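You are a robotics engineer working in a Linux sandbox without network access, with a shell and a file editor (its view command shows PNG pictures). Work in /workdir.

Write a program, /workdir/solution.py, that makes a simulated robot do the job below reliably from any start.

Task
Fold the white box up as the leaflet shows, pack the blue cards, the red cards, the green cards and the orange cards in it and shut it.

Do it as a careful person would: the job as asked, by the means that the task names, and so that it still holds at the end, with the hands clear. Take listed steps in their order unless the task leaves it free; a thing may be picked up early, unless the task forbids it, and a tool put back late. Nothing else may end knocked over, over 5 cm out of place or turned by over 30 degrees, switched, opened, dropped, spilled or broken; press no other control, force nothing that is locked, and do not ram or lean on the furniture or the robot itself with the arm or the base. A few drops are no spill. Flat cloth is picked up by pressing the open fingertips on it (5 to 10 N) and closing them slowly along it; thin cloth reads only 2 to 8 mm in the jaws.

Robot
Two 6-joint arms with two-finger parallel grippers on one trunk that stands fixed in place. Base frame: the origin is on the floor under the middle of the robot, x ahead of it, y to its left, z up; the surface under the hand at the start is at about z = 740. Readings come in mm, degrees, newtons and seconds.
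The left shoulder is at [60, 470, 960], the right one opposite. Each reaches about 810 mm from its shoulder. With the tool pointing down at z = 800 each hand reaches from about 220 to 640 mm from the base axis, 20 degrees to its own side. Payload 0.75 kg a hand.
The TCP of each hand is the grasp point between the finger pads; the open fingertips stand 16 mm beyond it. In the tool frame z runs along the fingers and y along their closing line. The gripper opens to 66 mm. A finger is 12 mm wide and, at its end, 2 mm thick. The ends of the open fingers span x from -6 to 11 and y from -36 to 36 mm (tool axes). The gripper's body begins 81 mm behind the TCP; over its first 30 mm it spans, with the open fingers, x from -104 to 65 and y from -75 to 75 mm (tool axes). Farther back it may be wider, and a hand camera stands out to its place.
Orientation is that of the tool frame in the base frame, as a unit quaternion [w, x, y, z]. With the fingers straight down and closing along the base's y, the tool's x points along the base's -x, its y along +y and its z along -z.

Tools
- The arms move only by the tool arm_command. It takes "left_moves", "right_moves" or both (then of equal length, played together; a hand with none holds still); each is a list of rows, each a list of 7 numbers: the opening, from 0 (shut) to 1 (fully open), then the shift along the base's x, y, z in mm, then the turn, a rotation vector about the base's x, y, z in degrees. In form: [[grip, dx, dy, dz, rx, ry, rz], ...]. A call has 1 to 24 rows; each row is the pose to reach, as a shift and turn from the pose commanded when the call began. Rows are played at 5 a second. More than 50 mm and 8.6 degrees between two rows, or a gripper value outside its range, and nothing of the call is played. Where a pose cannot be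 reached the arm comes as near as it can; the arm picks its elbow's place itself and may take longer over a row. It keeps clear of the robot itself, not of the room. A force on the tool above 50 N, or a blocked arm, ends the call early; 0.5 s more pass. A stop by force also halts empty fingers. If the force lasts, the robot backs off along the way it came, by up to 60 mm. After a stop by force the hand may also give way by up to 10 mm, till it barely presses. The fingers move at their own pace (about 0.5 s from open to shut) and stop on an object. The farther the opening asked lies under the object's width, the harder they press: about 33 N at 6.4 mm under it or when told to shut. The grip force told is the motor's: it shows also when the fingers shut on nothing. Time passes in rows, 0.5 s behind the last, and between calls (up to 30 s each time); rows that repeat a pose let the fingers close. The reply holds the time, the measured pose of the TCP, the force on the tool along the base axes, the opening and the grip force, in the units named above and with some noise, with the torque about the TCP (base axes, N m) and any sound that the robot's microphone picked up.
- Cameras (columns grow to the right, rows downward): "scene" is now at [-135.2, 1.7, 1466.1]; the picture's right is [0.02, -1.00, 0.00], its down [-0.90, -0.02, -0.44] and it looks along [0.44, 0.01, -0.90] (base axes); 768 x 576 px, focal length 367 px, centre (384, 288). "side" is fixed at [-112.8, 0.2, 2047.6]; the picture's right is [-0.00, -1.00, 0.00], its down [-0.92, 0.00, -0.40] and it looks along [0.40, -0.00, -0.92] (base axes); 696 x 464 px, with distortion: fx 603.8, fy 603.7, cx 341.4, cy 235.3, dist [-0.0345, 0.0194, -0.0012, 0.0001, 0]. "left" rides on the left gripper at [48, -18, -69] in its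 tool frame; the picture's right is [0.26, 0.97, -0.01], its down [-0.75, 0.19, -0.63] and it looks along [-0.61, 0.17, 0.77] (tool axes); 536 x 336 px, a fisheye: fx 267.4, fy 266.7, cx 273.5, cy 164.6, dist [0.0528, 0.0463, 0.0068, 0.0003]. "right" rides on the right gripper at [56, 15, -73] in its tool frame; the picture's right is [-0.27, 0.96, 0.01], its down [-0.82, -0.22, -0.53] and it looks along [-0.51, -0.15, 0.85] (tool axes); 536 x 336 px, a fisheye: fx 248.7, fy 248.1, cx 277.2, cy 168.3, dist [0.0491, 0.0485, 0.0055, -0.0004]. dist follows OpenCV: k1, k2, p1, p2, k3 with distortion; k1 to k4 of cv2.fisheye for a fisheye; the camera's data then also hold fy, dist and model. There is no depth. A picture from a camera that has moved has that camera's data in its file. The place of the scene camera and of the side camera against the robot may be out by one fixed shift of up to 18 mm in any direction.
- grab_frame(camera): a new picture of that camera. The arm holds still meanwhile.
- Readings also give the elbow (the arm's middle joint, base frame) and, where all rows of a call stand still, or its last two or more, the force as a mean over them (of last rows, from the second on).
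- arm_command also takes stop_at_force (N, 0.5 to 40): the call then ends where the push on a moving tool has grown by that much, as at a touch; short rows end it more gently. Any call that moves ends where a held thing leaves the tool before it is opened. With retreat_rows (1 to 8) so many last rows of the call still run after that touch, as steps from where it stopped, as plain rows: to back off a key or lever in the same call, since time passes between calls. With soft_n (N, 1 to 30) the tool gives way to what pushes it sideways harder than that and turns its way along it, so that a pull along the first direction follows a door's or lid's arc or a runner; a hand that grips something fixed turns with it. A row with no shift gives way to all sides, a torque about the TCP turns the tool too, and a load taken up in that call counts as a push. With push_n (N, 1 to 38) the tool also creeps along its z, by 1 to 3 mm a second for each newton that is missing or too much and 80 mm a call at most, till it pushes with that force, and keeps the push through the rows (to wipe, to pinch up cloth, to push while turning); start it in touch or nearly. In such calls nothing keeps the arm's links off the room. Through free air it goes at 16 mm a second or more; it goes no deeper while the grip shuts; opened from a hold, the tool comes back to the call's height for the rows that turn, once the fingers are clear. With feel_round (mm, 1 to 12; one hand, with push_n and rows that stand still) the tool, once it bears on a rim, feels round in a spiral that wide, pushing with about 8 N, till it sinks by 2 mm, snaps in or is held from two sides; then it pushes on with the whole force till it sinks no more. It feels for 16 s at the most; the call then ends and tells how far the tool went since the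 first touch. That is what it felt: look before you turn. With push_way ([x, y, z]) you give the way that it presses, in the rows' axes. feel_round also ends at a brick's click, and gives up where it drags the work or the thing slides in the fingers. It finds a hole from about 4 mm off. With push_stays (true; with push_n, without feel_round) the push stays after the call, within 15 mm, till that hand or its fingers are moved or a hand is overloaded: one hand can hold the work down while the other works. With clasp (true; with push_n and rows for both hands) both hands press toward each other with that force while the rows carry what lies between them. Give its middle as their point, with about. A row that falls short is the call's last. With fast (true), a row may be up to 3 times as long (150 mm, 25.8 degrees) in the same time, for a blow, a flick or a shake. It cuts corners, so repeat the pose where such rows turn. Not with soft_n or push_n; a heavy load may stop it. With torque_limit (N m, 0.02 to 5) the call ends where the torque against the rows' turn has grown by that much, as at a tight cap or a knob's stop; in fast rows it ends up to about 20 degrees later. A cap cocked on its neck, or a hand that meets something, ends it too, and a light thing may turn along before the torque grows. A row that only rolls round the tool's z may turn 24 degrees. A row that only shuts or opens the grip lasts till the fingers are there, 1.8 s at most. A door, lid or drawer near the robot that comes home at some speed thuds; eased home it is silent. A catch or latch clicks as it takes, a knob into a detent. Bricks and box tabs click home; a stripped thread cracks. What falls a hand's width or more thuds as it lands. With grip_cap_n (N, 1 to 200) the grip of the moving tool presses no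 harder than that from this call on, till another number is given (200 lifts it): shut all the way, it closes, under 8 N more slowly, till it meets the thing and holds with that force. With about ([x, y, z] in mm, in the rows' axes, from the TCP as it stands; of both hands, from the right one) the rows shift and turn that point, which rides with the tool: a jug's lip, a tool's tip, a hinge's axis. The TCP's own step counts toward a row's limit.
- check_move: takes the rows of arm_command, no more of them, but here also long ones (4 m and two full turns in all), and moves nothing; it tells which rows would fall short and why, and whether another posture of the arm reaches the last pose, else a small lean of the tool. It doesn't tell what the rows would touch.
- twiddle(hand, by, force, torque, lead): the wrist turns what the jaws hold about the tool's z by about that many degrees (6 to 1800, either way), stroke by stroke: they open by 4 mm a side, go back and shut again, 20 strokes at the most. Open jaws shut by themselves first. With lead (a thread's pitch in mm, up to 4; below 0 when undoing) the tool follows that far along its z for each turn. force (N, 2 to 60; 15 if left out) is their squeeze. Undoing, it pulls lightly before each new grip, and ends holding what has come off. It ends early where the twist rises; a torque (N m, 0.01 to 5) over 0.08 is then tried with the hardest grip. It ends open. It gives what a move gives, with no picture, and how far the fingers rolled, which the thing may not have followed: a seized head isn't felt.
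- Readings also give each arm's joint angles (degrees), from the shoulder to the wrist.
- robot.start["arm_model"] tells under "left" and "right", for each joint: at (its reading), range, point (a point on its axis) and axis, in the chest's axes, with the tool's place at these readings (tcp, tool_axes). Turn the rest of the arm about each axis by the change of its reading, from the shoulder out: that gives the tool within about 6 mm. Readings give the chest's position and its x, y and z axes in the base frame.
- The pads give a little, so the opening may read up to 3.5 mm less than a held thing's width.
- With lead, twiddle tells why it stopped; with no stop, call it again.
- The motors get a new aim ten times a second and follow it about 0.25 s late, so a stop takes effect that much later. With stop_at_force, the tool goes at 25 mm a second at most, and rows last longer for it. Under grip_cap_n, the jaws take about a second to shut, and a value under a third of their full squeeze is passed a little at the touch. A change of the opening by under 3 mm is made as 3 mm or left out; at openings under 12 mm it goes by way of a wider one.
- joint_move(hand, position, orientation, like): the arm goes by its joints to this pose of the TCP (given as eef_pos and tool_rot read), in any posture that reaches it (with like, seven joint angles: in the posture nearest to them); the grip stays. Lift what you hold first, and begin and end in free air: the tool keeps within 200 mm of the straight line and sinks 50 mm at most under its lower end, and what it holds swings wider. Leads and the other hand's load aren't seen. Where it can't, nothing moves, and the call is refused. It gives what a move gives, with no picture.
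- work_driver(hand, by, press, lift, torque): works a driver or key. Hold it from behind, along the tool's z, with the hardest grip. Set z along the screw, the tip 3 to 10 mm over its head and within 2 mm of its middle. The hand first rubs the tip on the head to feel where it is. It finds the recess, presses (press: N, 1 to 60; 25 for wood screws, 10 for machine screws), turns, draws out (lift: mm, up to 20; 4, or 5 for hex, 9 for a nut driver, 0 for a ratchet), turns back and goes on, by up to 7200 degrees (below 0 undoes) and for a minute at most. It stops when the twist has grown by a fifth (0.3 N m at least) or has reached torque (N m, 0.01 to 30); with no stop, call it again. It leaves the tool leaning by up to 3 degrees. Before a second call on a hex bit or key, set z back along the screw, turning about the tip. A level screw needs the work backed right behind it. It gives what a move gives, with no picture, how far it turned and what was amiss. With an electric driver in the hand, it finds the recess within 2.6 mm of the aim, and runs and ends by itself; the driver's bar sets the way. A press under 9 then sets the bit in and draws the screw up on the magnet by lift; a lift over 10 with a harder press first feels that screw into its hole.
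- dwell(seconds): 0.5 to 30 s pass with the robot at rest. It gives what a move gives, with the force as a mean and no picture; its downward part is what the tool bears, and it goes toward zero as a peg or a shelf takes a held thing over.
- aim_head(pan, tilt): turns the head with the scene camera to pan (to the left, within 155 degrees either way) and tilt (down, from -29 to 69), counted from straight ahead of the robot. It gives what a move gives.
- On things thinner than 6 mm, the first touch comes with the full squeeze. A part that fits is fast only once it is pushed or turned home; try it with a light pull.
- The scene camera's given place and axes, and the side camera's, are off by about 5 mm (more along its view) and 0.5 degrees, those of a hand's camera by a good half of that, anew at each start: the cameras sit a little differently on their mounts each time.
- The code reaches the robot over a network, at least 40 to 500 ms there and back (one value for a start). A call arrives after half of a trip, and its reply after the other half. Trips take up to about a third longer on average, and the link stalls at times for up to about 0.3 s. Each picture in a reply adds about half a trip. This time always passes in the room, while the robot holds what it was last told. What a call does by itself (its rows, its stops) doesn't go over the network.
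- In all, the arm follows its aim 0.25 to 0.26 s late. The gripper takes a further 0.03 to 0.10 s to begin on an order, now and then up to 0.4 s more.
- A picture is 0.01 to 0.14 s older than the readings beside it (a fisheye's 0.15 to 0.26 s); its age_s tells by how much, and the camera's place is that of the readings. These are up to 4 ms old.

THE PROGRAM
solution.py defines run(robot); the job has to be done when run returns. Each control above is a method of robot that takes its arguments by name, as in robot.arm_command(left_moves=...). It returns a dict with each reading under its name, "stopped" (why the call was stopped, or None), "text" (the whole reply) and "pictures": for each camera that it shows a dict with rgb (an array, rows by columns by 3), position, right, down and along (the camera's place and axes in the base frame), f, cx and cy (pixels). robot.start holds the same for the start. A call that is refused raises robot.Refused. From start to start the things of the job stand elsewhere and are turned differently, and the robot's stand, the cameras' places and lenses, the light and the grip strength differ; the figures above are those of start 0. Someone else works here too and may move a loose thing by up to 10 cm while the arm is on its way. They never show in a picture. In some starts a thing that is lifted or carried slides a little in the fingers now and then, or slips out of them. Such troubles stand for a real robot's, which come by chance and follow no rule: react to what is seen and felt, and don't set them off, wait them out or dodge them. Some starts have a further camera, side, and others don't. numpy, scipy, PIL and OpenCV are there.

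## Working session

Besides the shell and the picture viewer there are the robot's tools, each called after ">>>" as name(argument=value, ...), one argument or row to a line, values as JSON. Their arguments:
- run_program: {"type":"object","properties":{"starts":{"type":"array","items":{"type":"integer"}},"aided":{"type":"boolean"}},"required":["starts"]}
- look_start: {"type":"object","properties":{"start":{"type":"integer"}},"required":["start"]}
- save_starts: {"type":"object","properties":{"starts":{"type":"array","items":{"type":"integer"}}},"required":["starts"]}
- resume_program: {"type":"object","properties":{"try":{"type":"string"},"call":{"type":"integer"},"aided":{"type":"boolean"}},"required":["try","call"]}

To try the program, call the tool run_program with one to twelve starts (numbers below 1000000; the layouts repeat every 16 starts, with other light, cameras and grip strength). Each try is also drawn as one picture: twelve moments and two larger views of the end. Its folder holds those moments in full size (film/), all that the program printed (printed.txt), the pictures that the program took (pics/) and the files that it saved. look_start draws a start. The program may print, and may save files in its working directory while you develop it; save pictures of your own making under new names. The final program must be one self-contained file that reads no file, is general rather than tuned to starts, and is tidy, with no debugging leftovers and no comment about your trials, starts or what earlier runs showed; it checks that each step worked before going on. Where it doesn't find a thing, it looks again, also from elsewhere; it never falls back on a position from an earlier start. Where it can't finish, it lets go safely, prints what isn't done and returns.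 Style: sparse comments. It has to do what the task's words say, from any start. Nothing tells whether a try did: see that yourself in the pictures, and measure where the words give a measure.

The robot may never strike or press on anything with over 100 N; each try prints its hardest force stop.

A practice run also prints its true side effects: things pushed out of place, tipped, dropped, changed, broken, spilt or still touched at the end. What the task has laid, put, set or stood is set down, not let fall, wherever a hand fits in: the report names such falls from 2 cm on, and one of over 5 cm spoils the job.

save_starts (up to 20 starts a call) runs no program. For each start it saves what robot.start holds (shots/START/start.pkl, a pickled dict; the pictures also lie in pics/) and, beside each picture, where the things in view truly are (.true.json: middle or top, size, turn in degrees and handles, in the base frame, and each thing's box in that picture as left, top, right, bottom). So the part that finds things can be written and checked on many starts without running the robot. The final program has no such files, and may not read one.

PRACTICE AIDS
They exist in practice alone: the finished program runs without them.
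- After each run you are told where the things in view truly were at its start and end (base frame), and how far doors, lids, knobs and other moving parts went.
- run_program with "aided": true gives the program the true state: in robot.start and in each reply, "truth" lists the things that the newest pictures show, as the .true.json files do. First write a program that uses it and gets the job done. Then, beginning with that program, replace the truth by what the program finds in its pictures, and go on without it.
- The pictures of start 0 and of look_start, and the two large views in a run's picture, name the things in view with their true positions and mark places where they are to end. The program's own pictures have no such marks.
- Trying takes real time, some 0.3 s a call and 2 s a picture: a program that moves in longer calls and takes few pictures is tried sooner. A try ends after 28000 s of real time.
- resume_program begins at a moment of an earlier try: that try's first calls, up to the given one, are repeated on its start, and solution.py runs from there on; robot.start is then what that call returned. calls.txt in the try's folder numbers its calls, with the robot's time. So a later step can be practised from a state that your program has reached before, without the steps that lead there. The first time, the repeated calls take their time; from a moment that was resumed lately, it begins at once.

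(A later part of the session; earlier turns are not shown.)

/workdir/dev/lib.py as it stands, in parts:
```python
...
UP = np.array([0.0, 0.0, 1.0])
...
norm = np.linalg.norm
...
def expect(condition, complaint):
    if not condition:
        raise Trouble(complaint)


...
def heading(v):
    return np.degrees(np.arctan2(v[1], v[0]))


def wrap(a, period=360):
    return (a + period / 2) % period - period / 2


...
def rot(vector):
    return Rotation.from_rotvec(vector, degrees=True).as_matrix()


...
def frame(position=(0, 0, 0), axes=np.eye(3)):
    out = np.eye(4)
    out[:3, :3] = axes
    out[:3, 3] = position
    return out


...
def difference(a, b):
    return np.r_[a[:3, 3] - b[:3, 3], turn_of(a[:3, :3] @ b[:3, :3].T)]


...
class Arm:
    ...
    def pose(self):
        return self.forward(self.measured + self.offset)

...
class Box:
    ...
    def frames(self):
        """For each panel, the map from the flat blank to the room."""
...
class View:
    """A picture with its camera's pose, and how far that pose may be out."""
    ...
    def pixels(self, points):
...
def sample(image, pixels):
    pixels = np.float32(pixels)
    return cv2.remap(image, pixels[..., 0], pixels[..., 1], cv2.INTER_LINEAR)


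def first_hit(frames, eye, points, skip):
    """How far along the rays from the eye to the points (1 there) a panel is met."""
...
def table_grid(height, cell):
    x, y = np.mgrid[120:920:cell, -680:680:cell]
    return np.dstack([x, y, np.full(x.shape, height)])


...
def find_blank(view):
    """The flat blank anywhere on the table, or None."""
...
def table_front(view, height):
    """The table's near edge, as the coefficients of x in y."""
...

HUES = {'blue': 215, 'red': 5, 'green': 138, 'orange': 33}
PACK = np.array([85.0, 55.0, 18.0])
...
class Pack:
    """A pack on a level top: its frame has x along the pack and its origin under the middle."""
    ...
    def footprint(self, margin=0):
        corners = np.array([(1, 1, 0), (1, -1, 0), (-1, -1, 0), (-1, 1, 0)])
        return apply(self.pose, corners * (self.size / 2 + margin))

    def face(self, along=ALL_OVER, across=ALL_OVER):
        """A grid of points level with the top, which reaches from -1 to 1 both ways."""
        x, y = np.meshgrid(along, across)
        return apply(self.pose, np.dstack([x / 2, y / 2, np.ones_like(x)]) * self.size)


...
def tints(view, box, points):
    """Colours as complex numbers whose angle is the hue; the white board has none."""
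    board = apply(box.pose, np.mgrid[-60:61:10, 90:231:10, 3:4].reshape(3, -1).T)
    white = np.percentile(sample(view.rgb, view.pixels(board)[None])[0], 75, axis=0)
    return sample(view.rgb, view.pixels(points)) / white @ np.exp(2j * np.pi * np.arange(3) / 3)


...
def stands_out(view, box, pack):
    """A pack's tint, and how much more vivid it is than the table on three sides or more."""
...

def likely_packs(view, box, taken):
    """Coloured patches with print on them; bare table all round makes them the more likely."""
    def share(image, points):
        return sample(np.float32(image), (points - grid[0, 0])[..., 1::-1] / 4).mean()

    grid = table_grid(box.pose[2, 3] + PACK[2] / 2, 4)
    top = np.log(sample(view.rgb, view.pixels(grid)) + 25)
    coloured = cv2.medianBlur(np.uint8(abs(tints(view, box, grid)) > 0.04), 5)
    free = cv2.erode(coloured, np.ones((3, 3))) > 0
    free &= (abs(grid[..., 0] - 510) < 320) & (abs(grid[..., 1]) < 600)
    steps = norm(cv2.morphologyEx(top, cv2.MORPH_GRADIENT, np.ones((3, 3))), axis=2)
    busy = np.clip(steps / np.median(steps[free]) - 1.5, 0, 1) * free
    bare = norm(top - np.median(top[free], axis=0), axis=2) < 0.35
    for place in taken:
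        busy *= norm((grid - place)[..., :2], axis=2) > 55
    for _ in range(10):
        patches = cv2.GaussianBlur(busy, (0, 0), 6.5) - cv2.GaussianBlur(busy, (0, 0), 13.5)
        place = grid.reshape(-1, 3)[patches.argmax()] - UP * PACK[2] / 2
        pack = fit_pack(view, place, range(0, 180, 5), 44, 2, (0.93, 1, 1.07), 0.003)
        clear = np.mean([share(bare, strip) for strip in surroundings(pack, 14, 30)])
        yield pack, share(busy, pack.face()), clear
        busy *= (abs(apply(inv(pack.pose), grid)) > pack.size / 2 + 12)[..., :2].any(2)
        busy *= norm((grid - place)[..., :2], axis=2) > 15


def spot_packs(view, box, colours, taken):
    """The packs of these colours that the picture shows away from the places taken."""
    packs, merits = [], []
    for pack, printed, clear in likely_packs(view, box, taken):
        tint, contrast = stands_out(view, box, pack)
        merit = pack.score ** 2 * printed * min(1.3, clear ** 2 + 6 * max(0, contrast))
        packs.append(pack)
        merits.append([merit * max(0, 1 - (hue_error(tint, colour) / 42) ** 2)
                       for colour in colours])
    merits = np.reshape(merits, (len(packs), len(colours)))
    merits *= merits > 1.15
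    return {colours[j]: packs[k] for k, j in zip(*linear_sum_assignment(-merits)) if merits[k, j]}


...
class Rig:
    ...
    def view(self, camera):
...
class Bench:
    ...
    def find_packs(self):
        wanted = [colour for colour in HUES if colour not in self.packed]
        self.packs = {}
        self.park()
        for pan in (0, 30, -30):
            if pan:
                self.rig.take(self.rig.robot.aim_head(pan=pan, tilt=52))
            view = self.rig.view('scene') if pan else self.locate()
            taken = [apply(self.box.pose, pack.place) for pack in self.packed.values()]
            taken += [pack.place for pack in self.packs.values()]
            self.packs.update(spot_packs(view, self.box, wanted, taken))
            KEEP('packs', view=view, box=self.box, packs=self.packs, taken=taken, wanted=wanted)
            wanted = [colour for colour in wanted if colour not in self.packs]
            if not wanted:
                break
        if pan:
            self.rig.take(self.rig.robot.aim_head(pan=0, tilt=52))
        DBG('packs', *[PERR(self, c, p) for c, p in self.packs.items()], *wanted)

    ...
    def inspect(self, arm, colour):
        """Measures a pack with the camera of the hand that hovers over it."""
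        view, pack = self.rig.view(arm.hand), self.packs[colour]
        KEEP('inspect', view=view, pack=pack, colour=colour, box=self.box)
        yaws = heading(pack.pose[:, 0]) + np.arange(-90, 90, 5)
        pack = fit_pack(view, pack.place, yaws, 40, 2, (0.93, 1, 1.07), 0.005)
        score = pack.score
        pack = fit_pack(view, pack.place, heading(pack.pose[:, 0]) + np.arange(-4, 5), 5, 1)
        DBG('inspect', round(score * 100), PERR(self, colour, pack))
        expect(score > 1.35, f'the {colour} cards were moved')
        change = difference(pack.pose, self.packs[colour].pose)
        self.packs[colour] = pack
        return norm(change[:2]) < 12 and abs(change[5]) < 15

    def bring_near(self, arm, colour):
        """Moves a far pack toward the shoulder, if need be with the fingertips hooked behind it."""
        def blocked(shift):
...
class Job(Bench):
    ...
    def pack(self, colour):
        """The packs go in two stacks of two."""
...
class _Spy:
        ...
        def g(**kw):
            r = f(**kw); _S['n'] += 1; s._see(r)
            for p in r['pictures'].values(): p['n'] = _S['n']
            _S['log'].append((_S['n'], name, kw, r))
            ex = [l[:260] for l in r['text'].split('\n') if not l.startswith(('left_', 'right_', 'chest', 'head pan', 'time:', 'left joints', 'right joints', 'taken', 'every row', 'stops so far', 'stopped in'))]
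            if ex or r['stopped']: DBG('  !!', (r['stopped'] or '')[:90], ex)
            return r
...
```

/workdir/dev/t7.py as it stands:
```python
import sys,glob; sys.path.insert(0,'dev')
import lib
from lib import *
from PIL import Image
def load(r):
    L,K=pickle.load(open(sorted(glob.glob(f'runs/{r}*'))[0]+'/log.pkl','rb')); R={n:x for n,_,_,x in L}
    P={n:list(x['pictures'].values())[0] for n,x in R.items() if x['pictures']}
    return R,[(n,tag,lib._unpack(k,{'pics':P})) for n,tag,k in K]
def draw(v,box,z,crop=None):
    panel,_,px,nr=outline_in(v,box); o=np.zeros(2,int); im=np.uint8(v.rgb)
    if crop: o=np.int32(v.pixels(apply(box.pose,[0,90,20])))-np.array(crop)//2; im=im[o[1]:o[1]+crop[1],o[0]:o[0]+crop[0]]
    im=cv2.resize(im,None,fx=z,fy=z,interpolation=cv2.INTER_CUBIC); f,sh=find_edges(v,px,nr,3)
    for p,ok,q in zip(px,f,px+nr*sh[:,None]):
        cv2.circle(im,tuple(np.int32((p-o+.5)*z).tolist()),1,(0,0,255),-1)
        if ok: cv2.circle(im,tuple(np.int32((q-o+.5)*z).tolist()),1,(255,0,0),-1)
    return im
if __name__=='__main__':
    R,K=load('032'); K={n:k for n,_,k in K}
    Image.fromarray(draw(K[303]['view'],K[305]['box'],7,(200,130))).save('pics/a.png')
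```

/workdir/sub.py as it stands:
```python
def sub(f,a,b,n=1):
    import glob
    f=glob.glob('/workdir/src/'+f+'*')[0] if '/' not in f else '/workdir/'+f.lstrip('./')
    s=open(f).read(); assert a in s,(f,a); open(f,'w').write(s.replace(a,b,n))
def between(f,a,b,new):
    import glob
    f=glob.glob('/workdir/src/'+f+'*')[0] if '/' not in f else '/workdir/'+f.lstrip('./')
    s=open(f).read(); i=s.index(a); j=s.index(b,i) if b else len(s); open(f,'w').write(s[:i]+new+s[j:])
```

```bash
cd /workdir; R=071 W=170 ./lg 'TROUBLE|AGAIN|Trace|regain'; echo; cut -c1-200 runs/071_start54/log.txt | sed -n '5,70p'; echo; grep -E "packs|inspect|grasp|TROUBLE" runs/071_start51/log.txt | cut -c1-200
```

```text
## runs/071_start41 11:22
## runs/071_start42 11:22
## runs/071_start43 11:22
## runs/071_start44 11:22
342 AGAIN locking the inner wall
## runs/071_start48 11:22
## runs/071_start49 11:22
## runs/071_start50 11:22
## runs/071_start51 11:22
317 AGAIN locking the inner wall
381 TROUBLE folding the near wing there is no room to set the orange cards aside | 
390 AGAIN folding the near wing
394 TROUBLE folding the near wing the orange cards were moved | 
403 AGAIN folding the near wing
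407 TROUBLE folding the near wing the orange cards were moved | 
416 AGAIN folding the near wing
418 TROUBLE folding the near wing there is no room to set the orange cards aside | 
427 AGAIN folding the near wing
431 TROUBLE folding the near wing the orange cards were moved | 
440 AGAIN folding the near wing
440 Traceback (most recent call last):  line 1925, in run main(job, RESUME and RESUME[0])  line 1965, in main job.insist(*s, tries=TRIES)  line 1389, in insist raise Unfi
## runs/071_start52 11:22
## runs/071_start53 11:22
## runs/071_start54 11:22
106 AGAIN folding the far side
128 AGAIN folding the far side
152 AGAIN folding the far side
187 AGAIN folding the far side
210 AGAIN folding the far side
210 Traceback (most recent call last):  line 1925, in run main(job, RESUME and RESUME[0])  line 1965, in main job.insist(*s, tries=TRIES)  line 1389, in insist raise Unfi
## runs/071_start55 11:22
447 TROUBLE packing the blue cards the blue cards were moved | 
451 AGAIN packing the blue cards

34 table [ -1. 296.] [ 487.4 -114.3  747.3] err 0.0 0.0 y0.7 | 
34 == CKPT finding t=62 | 
36 packs b(5 3 0 0) s2.3 r(7 0 0 0) s2.2 g(-12 -4 -1 0) s2.4 o(-8 -4 3 0) s2.1
36 hook blue [-79.3 -42.6   0. ] 21
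42 packs b(6 3 4 0) s2.3 r(7 0 0 0) s2.3 g(-13 -3 -1 0) s2.4 o(-8 -4 3 0) s2.1
42 grasp blue -65.0 0.0 -5
44 inspect 274 b(4 -1 1 1) s1.9
50 down (21 -273 5) d(0 1 0) F(-1 0 3) g66.0 | 
55 set (55 -267 4) d(1 0 0) F(-1 1 10) g54.1 | 
58 grasp orange 70.0 0.0 0
60 inspect 259 o(-6 -3 2 1) s1.8
63 down (-51 416 7) d(0 1 0) F(0 -1 2) g66.0 | 
68 set (112 453 9) d(-1 0 2) F(-4 1 9) g54.1 | 
83 look [90, 97, 97] err -0.2 -2.9 y1.0 | (415 -79 745 -1 0) 
83 == CKPT laying t=167 | 
88 in (155 -59 3) d(-2 -4 1) F(26 3 2) g60.5 | 
93 pried 4 8  (96 -12 12) d(-57 43 -6) F(4 3 0) g57.9 | (412 -79 745 -2 0) 
95 located err -0.4 -2.7 y1.2 | 
97 folded (59 -54 26) d(-9 1 -4) F(8 4 -3) g23.7 | 
106 look [88, 97, 97] err -0.4 -3.1 y1.2 | 
106 AGAIN folding the far side
111 in (153 -58 3) d(-5 -3 1) F(19 -1 2) g61.1 | (410 -79 745 -3 0) 
115 pried 3 7  (119 -39 11) d(-35 16 -6) F(6 2 -1) g58.5 | 
117 located err -0.2 -2.7 y1.2 | 
119 folded (58 -54 23) d(-10 1 -6) F(7 5 -4) g23.1 | 
128 look [89, 97, 97] err -0.1 -2.4 y1.2 | 
128 AGAIN folding the far side
133 in (155 -58 3) d(-2 -3 1) F(21 0 0) g61.4 | 
139 pried 5 10  (96 -19 6) d(-58 36 -12) F(10 7 -3) g58.5 | (404 -79 745 -4 0) 
141 located err -0.3 -2.7 y0.9 | 
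143 folded (58 -53 24) d(-10 2 -5) F(5 2 -3) g24.1 | 
152 look [92, 98, 97] err -0.6 -2.9 y0.8 | 
152 AGAIN folding the far side
164 look [85, 97, 97] err -1.0 -2.8 y1.4 | (417 -78 745 -1 0) 
169 in (153 -59 3) d(-4 -4 1) F(26 2 2) g60.7 | (415 -78 745 -1 0) 
174 pried 4 8  (100 -15 12) d(-54 40 -6) F(0 3 0) g58.0 | (413 -78 745 -2 0) 
176 located err -0.9 -2.5 y1.2 | 
178 folded (58 -53 24) d(-9 2 -6) F(9 5 -2) g23.1 | 
187 look [87, 97, 97] err -0.9 -3.2 y1.1 | 
187 AGAIN folding the far side
192 in (155 -59 3) d(-3 -4 1) F(29 5 1) g61.6 | 
197 pried 4 8  (96 -11 9) d(-59 44 -6) F(5 5 -1) g58.5 | (408 -79 745 -4 0) 
199 located err -1.0 -2.1 y1.7 | 
201 folded (59 -53 23) d(-9 2 -6) F(8 5 -3) g23.7 | 
210 look [91, 97, 97] err -1.2 -2.4 y1.6 | 
210 AGAIN folding the far side
210 Traceback (most recent call last):  line 1925, in run main(job, RESUME and RESUME[0])  line 1965, in main job.insist(*s, tries=TRIES)  line 1389, in insist raise Unfinished(what) <run_path>.Unfini

41 packs g(-6 -1 -2 -3) s1.7 r(3 4 1 -3) s2.6 b(3 2 1 1) s2.7 orange
194 packs r(3 4 1 -3) s2.6 g(-4 0 3 1) s1.7 b(3 2 1 1) s2.8 orange
194 grasp blue 0.0 0.0 5
196 inspect 253 b(4 0 1 -1) s1.7
381 packs g(-4 0 3 1) s1.7 r(3 4 1 -3) s2.6 b(2 2 1 1) s2.7 o(-282 -319 67 -3) s1.3
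381 TROUBLE folding the near wing there is no room to set the orange cards aside | 
392 packs g(-4 0 3 1) s1.7 r(3 4 1 -3) s2.7 b(2 2 1 1) s2.7 o(-280 -315 67 -7) s1.3
392 grasp orange 90.0 0.0 0
394 inspect 113 o(-245 -268 -16 -8) s0.9
394 TROUBLE folding the near wing the orange cards were moved | 
405 packs r(3 4 1 -3) s2.6 g(-4 1 3 1) s1.7 b(2 2 1 1) s2.7 o(-280 -315 67 -7) s1.3
405 grasp orange 90.0 0.0 0
407 inspect 111 o(-245 -268 -16 -8) s0.9
407 TROUBLE folding the near wing the orange cards were moved | 
418 packs g(-4 0 3 1) s1.7 r(3 4 1 -3) s2.7 b(2 2 1 1) s2.7 o(-282 -317 67 -3) s1.3
418 TROUBLE folding the near wing there is no room to set the orange cards aside | 
429 packs r(3 4 1 -3) s2.7 g(-4 0 3 1) s1.7 b(2 2 1 1) s2.7 o(-280 -315 67 -7) s1.3
429 grasp orange 90.0 0.0 0
431 inspect 113 o(-246 -268 -17 -7) s0.9
431 TROUBLE folding the near wing the orange cards were moved | 
```

```bash
cd /workdir && cat > dev/t52.py <<'E'
import sys; sys.path.insert(0,'dev')
from t7 import *
R,K=load(sys.argv[1]); ims=[]
for n,t,k in K:
    if t=='packs' and str(n) in sys.argv[2:]:
        v,box=k['view'],k['box']; g=table_grid(box.pose[2,3]+18,2)[20:340]; im=np.uint8(sample(v.rgb,v.pixels(g)))
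        for j,(p,pr,cl) in enumerate(likely_packs(v,box,k['taken'])):
            tint,con=stands_out(v,box,p); print(n,j,p.place[:2].astype(int),'s%.2f pr%.2f cl%.2f con%.2f h%d'%(p.score,pr,cl,con,np.angle(tint,deg=True)))
            cv2.polylines(im,[np.int32((p.footprint(8)-g[0,0])[:,1::-1]/2)],True,(255,0,255),1)
        ims.append(im[::-1,::-1])
cv2.imwrite('pics/a.png',cv2.resize(np.vstack(ims)[...,::-1],None,fx=1.6,fy=1.6))
E
python3 dev/t52.py 071_start51 36 381
```

```text
36 0 [337 379] s1.68 pr0.82 cl0.89 con0.19 h161
36 1 [ 543 -371] s2.60 pr0.90 cl0.92 con0.34 h1
36 2 [ 342 -348] s2.72 pr0.94 cl0.93 con0.58 h-138
36 3 [570 243] s1.41 pr0.58 cl0.90 con-0.04 h29
36 4 [ 667 -196] s1.61 pr0.43 cl0.58 con0.01 h-16
36 5 [782 594] s1.19 pr0.43 cl0.64 con-0.06 h4
36 6 [757   1] s1.70 pr0.31 cl0.14 con0.00 h-17
36 7 [ 639 -253] s1.38 pr0.29 cl0.78 con0.01 h-56
36 8 [577 583] s0.87 pr0.38 cl0.27 con-0.01 h-48
36 9 [669 589] s1.01 pr0.34 cl0.34 con-0.04 h6
381 0 [339 380] s1.71 pr0.78 cl0.92 con0.19 h160
381 1 [ 543 -371] s2.64 pr0.90 cl0.93 con0.34 h1
381 2 [ 334 -368] s2.73 pr0.91 cl0.94 con0.59 h-138
381 3 [576 242] s1.44 pr0.59 cl0.90 con-0.05 h28
381 4 [777 598] s1.17 pr0.42 cl0.65 con-0.05 h5
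381 5 [300 -78] s1.30 pr0.66 cl0.58 con0.14 h31
381 6 [ 356 -170] s1.19 pr0.31 cl0.53 con-0.04 h-49
381 7 [755  -3] s1.69 pr0.36 cl0.16 con0.03 h-16
381 8 [526 -76] s1.34 pr0.42 cl0.83 con-0.02 h-38
381 9 [ 516 -172] s1.36 pr0.66 cl0.86 con-0.01 h-36
```

View /workdir/pics/a.png

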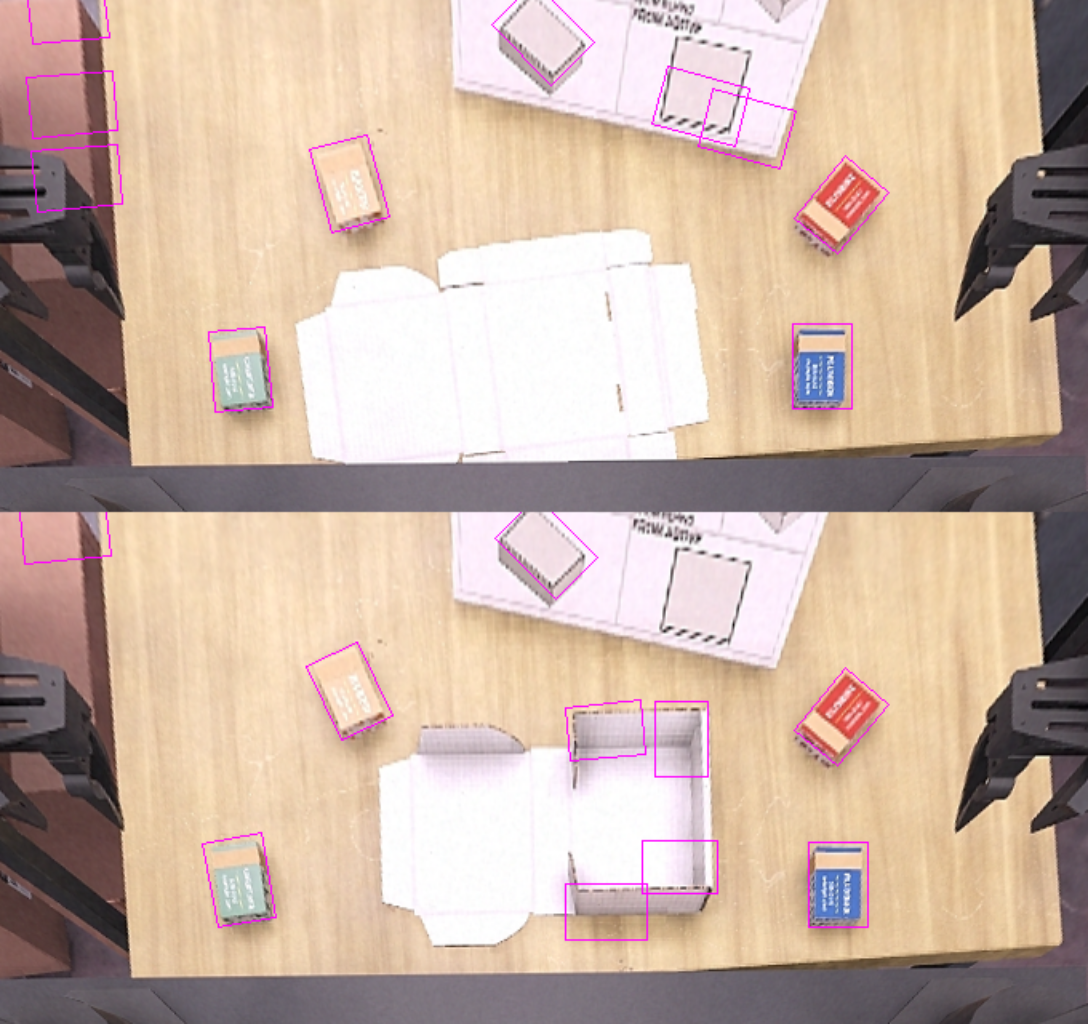

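>>> save_starts(
  starts=[3001,3002,3003,3004,3005,3006,3007,3008,3009,3010,3011,3012,3013,3014,3015,3016,3027,3043,3059,3075],
)

```text
shots/3001: start.pkl, pics/000_scene.true.json, pics/000_right.true.json, pics/000_left.true.json, pics/000_side.true.json
shots/3002: start.pkl, pics/000_scene.true.json, pics/000_right.true.json, pics/000_left.true.json, pics/000_side.true.json
shots/3003: start.pkl, pics/000_scene.true.json, pics/000_right.true.json, pics/000_left.true.json, pics/000_side.true.json
shots/3004: start.pkl, pics/000_scene.true.json, pics/000_right.true.json, pics/000_left.true.json, pics/000_side.true.json
shots/3005: start.pkl, pics/000_scene.true.json, pics/000_right.true.json, pics/000_left.true.json, pics/000_side.true.json
shots/3006: start.pkl, pics/000_scene.true.json, pics/000_right.true.json, pics/000_left.true.json, pics/000_side.true.json
shots/3007: start.pkl, pics/000_scene.true.json, pics/000_right.true.json, pics/000_left.true.json, pics/000_side.true.json
shots/3008: start.pkl, pics/000_scene.true.json, pics/000_right.true.json, pics/000_left.true.json, pics/000_side.true.json
shots/3009: start.pkl, pics/000_scene.true.json, pics/000_right.true.json, pics/000_left.true.json, pics/000_side.true.json
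shots/3010: start.pkl, pics/000_scene.true.json, pics/000_right.true.json, pics/000_left.true.json, pics/000_side.true.json
shots/3011: start.pkl, pics/000_scene.true.json, pics/000_right.true.json, pics/000_left.true.json, pics/000_side.true.json
shots/3012: start.pkl, pics/000_scene.true.json, pics/000_right.true.json, pics/000_left.true.json, pics/000_side.true.json
shots/3013: start.pkl, pics/000_scene.true.json, pics/000_right.true.json, pics/000_left.true.json, pics/000_side.true.json
shots/3014: start.pkl, pics/000_scene.true.json, pics/000_right.true.json, pics/000_left.true.json, pics/000_side.true.json
shots/3015: start.pkl, pics/000_scene.true.json, pics/000_right.true.json, pics/000_left.true.json, pics/000_side.true.json
shots/3016: start.pkl, pics/000_scene.true.json, pics/000_right.true.json, pics/000_left.true.json, pics/000_side.true.json
shots/3027: start.pkl, pics/000_scene.true.json, pics/000_right.true.json, pics/000_left.true.json, pics/000_side.true.json
shots/3043: start.pkl, pics/000_scene.true.json, pics/000_right.true.json, pics/000_left.true.json, pics/000_side.true.json
shots/3059: start.pkl, pics/000_scene.true.json, pics/000_right.true.json, pics/000_left.true.json, pics/000_side.true.json
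shots/3075: start.pkl, pics/000_scene.true.json, pics/000_right.true.json, pics/000_left.true.json, pics/000_side.true.json
```

>>> save_starts(
  starts=[3091,3107,3123,3139,3030,3046,3062,3078,3094,3021,3037,3053,3069,3023,3039,3055,3071,3024,3040,3056],
)

```text
shots/3091: start.pkl, pics/000_scene.true.json, pics/000_right.true.json, pics/000_left.true.json, pics/000_side.true.json
shots/3107: start.pkl, pics/000_scene.true.json, pics/000_right.true.json, pics/000_left.true.json, pics/000_side.true.json
shots/3123: start.pkl, pics/000_scene.true.json, pics/000_right.true.json, pics/000_left.true.json, pics/000_side.true.json
shots/3139: start.pkl, pics/000_scene.true.json, pics/000_right.true.json, pics/000_left.true.json, pics/000_side.true.json
shots/3030: start.pkl, pics/000_scene.true.json, pics/000_right.true.json, pics/000_left.true.json, pics/000_side.true.json
shots/3046: start.pkl, pics/000_scene.true.json, pics/000_right.true.json, pics/000_left.true.json, pics/000_side.true.json
shots/3062: start.pkl, pics/000_scene.true.json, pics/000_right.true.json, pics/000_left.true.json, pics/000_side.true.json
shots/3078: start.pkl, pics/000_scene.true.json, pics/000_right.true.json, pics/000_left.true.json, pics/000_side.true.json
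shots/3094: start.pkl, pics/000_scene.true.json, pics/000_right.true.json, pics/000_left.true.json, pics/000_side.true.json
shots/3021: start.pkl, pics/000_scene.true.json, pics/000_right.true.json, pics/000_left.true.json, pics/000_side.true.json
shots/3037: start.pkl, pics/000_scene.true.json, pics/000_right.true.json, pics/000_left.true.json, pics/000_side.true.json
shots/3053: start.pkl, pics/000_scene.true.json, pics/000_right.true.json, pics/000_left.true.json, pics/000_side.true.json
shots/3069: start.pkl, pics/000_scene.true.json, pics/000_right.true.json, pics/000_left.true.json, pics/000_side.true.json
shots/3023: start.pkl, pics/000_scene.true.json, pics/000_right.true.json, pics/000_left.true.json, pics/000_side.true.json
shots/3039: start.pkl, pics/000_scene.true.json, pics/000_right.true.json, pics/000_left.true.json, pics/000_side.true.json
shots/3055: start.pkl, pics/000_scene.true.json, pics/000_right.true.json, pics/000_left.true.json, pics/000_side.true.json
shots/3071: start.pkl, pics/000_scene.true.json, pics/000_right.true.json, pics/000_left.true.json, pics/000_side.true.json
shots/3024: start.pkl, pics/000_scene.true.json, pics/000_right.true.json, pics/000_left.true.json, pics/000_side.true.json
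shots/3040: start.pkl, pics/000_scene.true.json, pics/000_right.true.json, pics/000_left.true.json, pics/000_side.true.json
shots/3056: start.pkl, pics/000_scene.true.json, pics/000_right.true.json, pics/000_left.true.json, pics/000_side.true.json
```

```bash
cd /workdir && python3 - <<'E'
from sub import *
between('b_y',"def likely_packs","    for _ in range(10)",'''def likely_packs(view, box, table_edge, taken):
    """Coloured patches with print on them, each with its shares of print and of table around."""
    def share(image, points):
        return sample(np.float32(image), (points - grid[0, 0])[..., 1::-1] / 4).mean()

    grid = table_grid(box.pose[2, 3] + PACK[2] / 2, 4)
    x, y, top = grid[..., 0], grid[..., 1], np.log(sample(view.rgb, view.pixels(grid)) + 25)
    walls = first_hit(box.frames().values(), view.pose[:3, 3], grid.reshape(-1, 3), -1) < 1.005
    free = cv2.medianBlur(np.uint8(abs(tints(view, box, grid)) > 0.04), 5) > walls.reshape(x.shape)
    free &= (np.polyval(table_edge, y) < x) & (x < 830) & (abs(y) < 580)
    free = cv2.erode(np.uint8(free), np.ones((3, 3))) > 0
    steps = norm(cv2.morphologyEx(top, cv2.MORPH_GRADIENT, np.ones((3, 3))), axis=2)
    busy = free * np.clip(steps / np.median(steps[free]) - 1.5, 0, 1)
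    bare = free & (norm(top - np.median(top[free], axis=0), axis=2) < 0.3)
    for place in taken:
        busy *= norm((grid - place)[..., :2], axis=2) > 55
''')
sub('b_y',"def spot_packs(view, box, colours, taken)","def spot_packs(view, box, table_edge, colours, taken)")
sub('b_y',"likely_packs(view, box, taken)","likely_packs(view, box, table_edge, taken)")
sub('d_',"spot_packs(view, self.box, wanted","spot_packs(view, self.box, self.table_edge, wanted")
E
./build all
cat > dev/t30.py <<'E'
# dataset of pack-finding views -> /tmp/packs.pkl
import sys,os,json; sys.path.insert(0,'dev')
from t7 import *
D=[]
for d in sorted(glob.glob('runs/06[0479]*')+glob.glob('runs/0[7-9]*')):
    r=d[5:]
    try: R,K=load(r); cal=[k for n,t,k in K if t=='cal'][-1]
    except Exception as e: continue
    edge=table_front(cal['view'],cal['box'].pose[2,3]); last=None; n0=len(D)
    for n,t,k in K:
        T={c:k['truth'].get(c+' cards') for c in HUES}
        if t=='packs' and all(T.values()):
            key=str([T[c]['centre'] for c in HUES])+str(np.round(k['box'].pose[:2,3]/30))
            if key==last or (len(D)-n0>=3 and (len(k.get("taken",[]))%2==0 or len(D)-n0>=5)): continue
            last=key; D.append((r,n,k['view'].data,k['view'].pose,k['box'].pose,k['box'].angles,k.get('wanted',list(HUES)),k.get('taken',[]),T,k['truth']['white box']['centre'],edge))
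print(len(D))
for s in sorted(map(int,os.listdir('shots'))):
    st=pickle.load(open(f'shots/{s}/start.pkl','rb')); T={t['name']:t for t in json.load(open(f'shots/{s}/pics/000_scene.true.json'))['things']}
    v=View(st['pictures']['scene']); box=find_blank(v)
    if box is None or 'white box' not in T: print(s,'nobox'); continue
    TT={c:T.get(c+' cards') for c in HUES}; off=box.pose[:3,3]-T['white box']['centre']
    hid=lambda t:sample(v.layers[...,2],v.pixels(Pack(frame(t['centre']+off-UP*8,rot(UP*t['yaw'])),1.5).face()-UP*9)).mean()>0.02
    D.append(('shot%d'%s,0,v.data,v.pose,box.pose,box.angles,[c for c in HUES if TT[c] and not hid(TT[c])],[],TT,T['white box']['centre'],table_front(v,box.pose[2,3])))
pickle.dump(D,open('/tmp/packs.pkl','wb')); print(len(D))
E
cat > dev/t31.py <<'E'
import sys,time; sys.path.insert(0,'dev')
from t7 import *
from multiprocessing import Pool
cv2.setNumThreads(1)
D=pickle.load(open('/tmp/packs.pkl','rb'))
LSA=lib.linear_sum_assignment; LP=lib.likely_packs
def f(d):
    r,n,data,pose,bp,ang,wanted,taken,T,bc,edge=d; v=View(data); v.pose=pose; box=Box(bp,ang); off=bp[:2,3]-bc[:2]; t0=time.process_time(); M=[]; Q=[]
    if not wanted: return r,n,[],[],0
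    lib.linear_sum_assignment=lambda m:(M.append(-m),LSA(m))[1]; lib.likely_packs=lambda *a:(Q.extend(LP(*a)),Q)[1]
    P=spot_packs(v,box,edge,wanted,taken); bad=[]; C=[]
    for c in wanted:
        if c not in P: bad.append(c+' none'); continue
        e=norm(P[c].place[:2]-off-T[c]['centre'][:2]); y=wrap(heading(P[c].pose[:,0])-T[c]['yaw']-90*(T[c]['size'][1]>T[c]['size'][0]),180)
        if e>18 or abs(y)>12: bad.append('%s e%d y%d'%(c,e,y))
    for k,(q,pr,cl) in enumerate(Q):
        e={c:norm(q.place[:2]-off-T[c]['centre'][:2]) for c in HUES if T[c]}; c=min(e,key=e.get); tint,con=stands_out(v,box,q)
        C.append(dict(r=r,n=n,c=c,k=k,xy=q.place[:2].astype(int),s=q.score,pr=pr,cl=cl,con=con,h=np.angle(tint,deg=True),t=abs(tint),e=e[c],w=c in wanted))
    return r,n,bad,C,time.process_time()-t0
O=Pool(2).map(f,D)
print('; '.join('%s:%d %s'%(r,n,','.join(bad)) for r,n,bad,C,t in O if bad)); print('time',np.mean([o[4] for o in O]))
pickle.dump([o[3] for o in O],open('/tmp/cand.pkl','wb'))
E
cat > dev/t50.py <<'E'
import pickle,numpy as np,sys
O=pickle.load(open('/tmp/cand.pkl','rb')); A=[x for o in O for x in o]
H={'blue': 215, 'red': 5, 'green': 145, 'orange': 33}
hf=lambda x,c:max(0,1-(((x['h']-H[c]+180)%360-180)/42)**2)
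sh=lambda x:'%(m).2f %(r)s:%(n)d %(c).1s k%(k)d %(xy)s s%(s).2f pr%(pr).2f cl%(cl).2f con%(con).2f h%(h)d t%(t).2f e%(e)d'%x
for e in sys.argv[1:]:
    for x in A: x['m']=eval(e,dict(x))*(hf(x,x['c']) if x['e']<35 else max(hf(x,c) for c in H))
    T=[max(g,key=lambda x:x['m']) for o in O for c in H for g in [[x for x in o if x['c']==c and x['e']<35 and x['w']]] if g]; F=[x for x in A if x['e']>50]
    print(e,np.sort([x['m'] for x in T])[[0,1,3,6,10,20]].round(2),np.sort([x['m'] for x in F])[[-21,-11,-7,-4,-2,-1]].round(2))
def uniq(L):
    S=set()
    for x in L:
        if x['r'] not in S: S.add(x['r']); yield x
print('true',*map(sh,[*uniq(sorted(T,key=lambda x:x['m']))][:8]),sep='\n ')
print('false',*map(sh,[*uniq(sorted(F,key=lambda x:-x['m']))][:8]),sep='\n ')
E
python3 dev/t30.py && python3 dev/t31.py && python3 dev/t50.py "s*s*pr*min(1.3,cl*cl+6*max(0,con))"
```

```text
238
339
071_start51:36 orange none; 071_start51:189 orange none; 071_start51:381 orange none; shot111:0 orange none; shot2001:0 orange e28 y89; shot3023:0 orange none; shot3055:0 orange e622 y72
time 1.3279850625162237
s*s*pr*min(1.3,cl*cl+6*max(0,con)) [0.7  0.89 0.95 1.56 1.76 1.95] [0.53 0.6  0.65 0.81 0.97 1.02]
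true
 0.70 071_start51:189 o k3 [578 244] s1.43 pr0.60 cl0.76 con-0.05 h28 t0.14 e3
 0.95 shot3023:0 o k3 [513 301] s1.30 pr0.57 cl0.71 con0.09 h23 t0.27 e6
 1.07 shot111:0 o k3 [528 300] s1.48 pr0.63 cl0.71 con0.05 h27 t0.33 e2
 1.27 shot3053:0 o k1 [475 300] s1.33 pr0.59 cl0.92 con0.07 h25 t0.26 e3
 1.56 shot3055:0 o k3 [516 308] s1.67 pr0.66 cl0.70 con0.06 h31 t0.29 e2
 1.62 shot3010:0 o k2 [434 378] s1.53 pr0.65 cl0.91 con0.04 h27 t0.26 e5
 1.66 shot3007:0 o k2 [521 312] s1.75 pr0.63 cl0.71 con0.06 h31 t0.27 e1
 1.70 064_start29:408 o k0 [450 328] s1.91 pr0.83 cl0.67 con0.02 h28 t0.29 e5
false
 1.02 shot36:0 o k4 [ 569 -192] s1.27 pr0.51 cl0.17 con0.20 h34 t0.23 e186
 0.97 shot59:0 o k2 [ 777 -266] s1.29 pr0.50 cl0.10 con0.19 h30 t0.24 e156
 0.92 shot2008:0 o k4 [644  23] s1.32 pr0.47 cl0.06 con0.27 h48 t0.31 e306
 0.81 shot15:0 o k3 [773 327] s0.94 pr0.71 cl0.11 con0.24 h36 t0.27 e250
 0.75 shot3009:0 o k4 [ 651 -204] s1.07 pr0.51 cl0.42 con0.23 h33 t0.27 e191
 0.69 shot2121:0 r k5 [729 314] s1.23 pr0.43 cl0.17 con0.21 h50 t0.22 e210
 0.65 shot2057:0 r k8 [651 254] s1.29 pr0.35 cl0.25 con0.20 h47 t0.22 e139
 0.63 shot41:0 r k7 [597  53] s1.33 pr0.29 cl0.10 con0.36 h43 t0.38 e266
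```

```bash
cd /workdir && sed -i "s/F=\[x for x in A if x\['e'\]>50\]/F=[x for x in A if x['e']>50 and x['r'][0]!='s']/" dev/t50.py && python3 dev/t50.py "s*s*pr*min(1.3,cl*cl+6*max(0,con))" "s*s*pr*min(1,cl+2*max(0,con))" "s*s*pr*pr*min(1,cl+3*max(0,con))" "s*s*pr*min(1,cl+3*max(0,con))"
```

```text
s*s*pr*min(1.3,cl*cl+6*max(0,con)) [0.7  0.89 0.95 1.56 1.76 1.95] [0.35 0.42 0.49 0.55 0.59 0.62]
s*s*pr*min(1,cl+2*max(0,con)) [0.81 0.92 1.01 1.36 1.49 1.67] [0.42 0.55 0.61 0.62 0.7  0.73]
s*s*pr*pr*min(1,cl+3*max(0,con)) [0.51 0.55 0.6  0.92 0.97 1.11] [0.27 0.39 0.45 0.47 0.52 0.54]
s*s*pr*min(1,cl+3*max(0,con)) [0.89 0.92 1.01 1.36 1.5  1.67] [0.44 0.57 0.61 0.64 0.71 0.73]
true
 0.89 shot3023:0 o k3 [513 301] s1.30 pr0.57 cl0.71 con0.09 h23 t0.27 e6
 0.92 071_start51:189 o k3 [578 244] s1.43 pr0.60 cl0.76 con-0.05 h28 t0.14 e3
 1.01 shot3053:0 o k1 [475 300] s1.33 pr0.59 cl0.92 con0.07 h25 t0.26 e3
 1.15 shot111:0 o k3 [528 300] s1.48 pr0.63 cl0.71 con0.05 h27 t0.33 e2
 1.36 064_start22:336 o k0 [530 354] s1.43 pr0.68 cl1.00 con0.05 h27 t0.26 e6
 1.44 shot3005:0 o k2 [475 311] s1.51 pr0.67 cl1.00 con0.09 h23 t0.24 e1
 1.50 shot3010:0 o k2 [434 378] s1.53 pr0.65 cl0.91 con0.04 h27 t0.26 e5
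 1.60 064_start32:212 o k3 [441 352] s1.68 pr0.58 cl0.93 con0.08 h25 t0.27 e3
false
 0.73 069_start34:173 b k4 [284 -36] s1.31 pr0.74 cl0.58 con-0.04 h37 t0.13 e353
 0.71 064_start29:175 r k4 [ 766 -199] s1.44 pr0.73 cl0.45 con0.01 h38 t0.05 e189
 0.67 069_start41:423 r k3 [271  70] s1.46 pr0.59 cl0.45 con0.04 h42 t0.37 e359
 0.63 071_start48:211 b k2 [ 283 -119] s1.19 pr0.83 cl0.54 con-0.05 h37 t0.15 e252
 0.63 071_start41:471 b k3 [262 -56] s1.47 pr0.68 cl0.40 con0.02 h42 t0.38 e105
 0.61 067_start18:170 b k4 [280 -36] s1.22 pr0.75 cl0.55 con-0.02 h33 t0.12 e355
 0.61 064_start28:210 r k5 [ 284 -114] s1.33 pr0.74 cl0.48 con-0.00 h26 t0.18 e259
 0.54 071_start50:297 b k8 [ 328 -366] s1.35 pr0.40 cl0.75 con-0.17 h31 t0.06 e52
```

```bash
cd /workdir && python3 - <<'E'
from sub import *
sub('b_y',"'green': 138, 'orange': 33","'green': 145, 'orange': 30")
sub('b_y',"(np.polyval(table_edge, y) < x)","(np.polyval(table_edge, y) + 10 < x)")
sub('b_y',"min(1.3, clear ** 2 + 6 * max(0, contrast))","min(1, clear + 3 * max(0, contrast))")
sub('b_y',"merits > 1.15","merits > 0.6")
sub('d_',"""        expect(score > 1.35, f'the {colour} cards were moved')
        change = difference(pack.pose, self.packs[colour].pose)
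        self.packs[colour] = pack
        return norm(change[:2]) < 12 and abs(change[5]) < 15
""","""        change = difference(pack.pose, self.packs[colour].pose)
        as_known = norm(change[:2]) < 15 and abs(change[5]) < 15
        expect(score > (1.1 if as_known else 1.35), f'the {colour} cards were moved')
        self.packs[colour] = pack
        return as_known
""")
E
./build all; sed -i "s/'orange': 33/'orange': 30/" dev/t50.py; python3 dev/t31.py && python3 dev/t50.py "s*s*pr*min(1,cl+3*max(0,con))" | sed -n '1,5p;11,15p'; for r in runs/071*; do echo $r $(grep -E "pried" $r/log.txt | awk '{printf "%s/%s ", $3,$4}'); done
```

```text
shot15:0 orange e605 y-17; shot2001:0 orange e28 y89
time 1.287645922147492
s*s*pr*min(1,cl+3*max(0,con)) [0.93 0.94 1.03 1.39 1.53 1.71] [0.4  0.46 0.51 0.55 0.6  0.71]
true
 0.93 shot3023:0 o k3 [513 301] s1.30 pr0.58 cl0.71 con0.09 h23 t0.27 e6
 0.94 071_start51:189 o k3 [578 244] s1.43 pr0.60 cl0.76 con-0.05 h28 t0.14 e3
 1.03 shot3053:0 o k1 [475 300] s1.33 pr0.59 cl0.92 con0.07 h25 t0.26 e3
false
 0.71 064_start29:175 r k4 [ 766 -199] s1.44 pr0.74 cl0.46 con0.01 h38 t0.05 e189
 0.60 069_start34:173 b k4 [284 -36] s1.31 pr0.74 cl0.49 con-0.04 h37 t0.13 e353
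 0.55 071_start50:297 b k7 [ 328 -366] s1.35 pr0.40 cl0.75 con-0.17 h31 t0.06 e52
 0.51 064_start28:210 r k5 [ 284 -114] s1.33 pr0.74 cl0.39 con-0.00 h26 t0.18 e259
runs/071_start41 7/7 5/5 7/10 5/10 6/10
runs/071_start42 6/4 3/2 5/8 4/3 6/12
runs/071_start43 4/2 3/2 7/10 4/5 7/10
runs/071_start44 4/2 6/4 5/6 7/9 7/8
runs/071_start48 4/2 5/6 6/10 8/10 7/11
runs/071_start49 4/3 5/4 6/7 3/2 6/12
runs/071_start50 3/2 6/8 5/3 6/8 6/8
runs/071_start51 6/6 6/5 7/11
runs/071_start52 6/3 5/3 6/9 7/9 6/8
runs/071_start53 5/4 6/4 6/9 13/13 8/13
runs/071_start54 4/8 3/7 5/10 4/8 4/8
runs/071_start55 7/7 6/3 8/9 5/7 7/8
```

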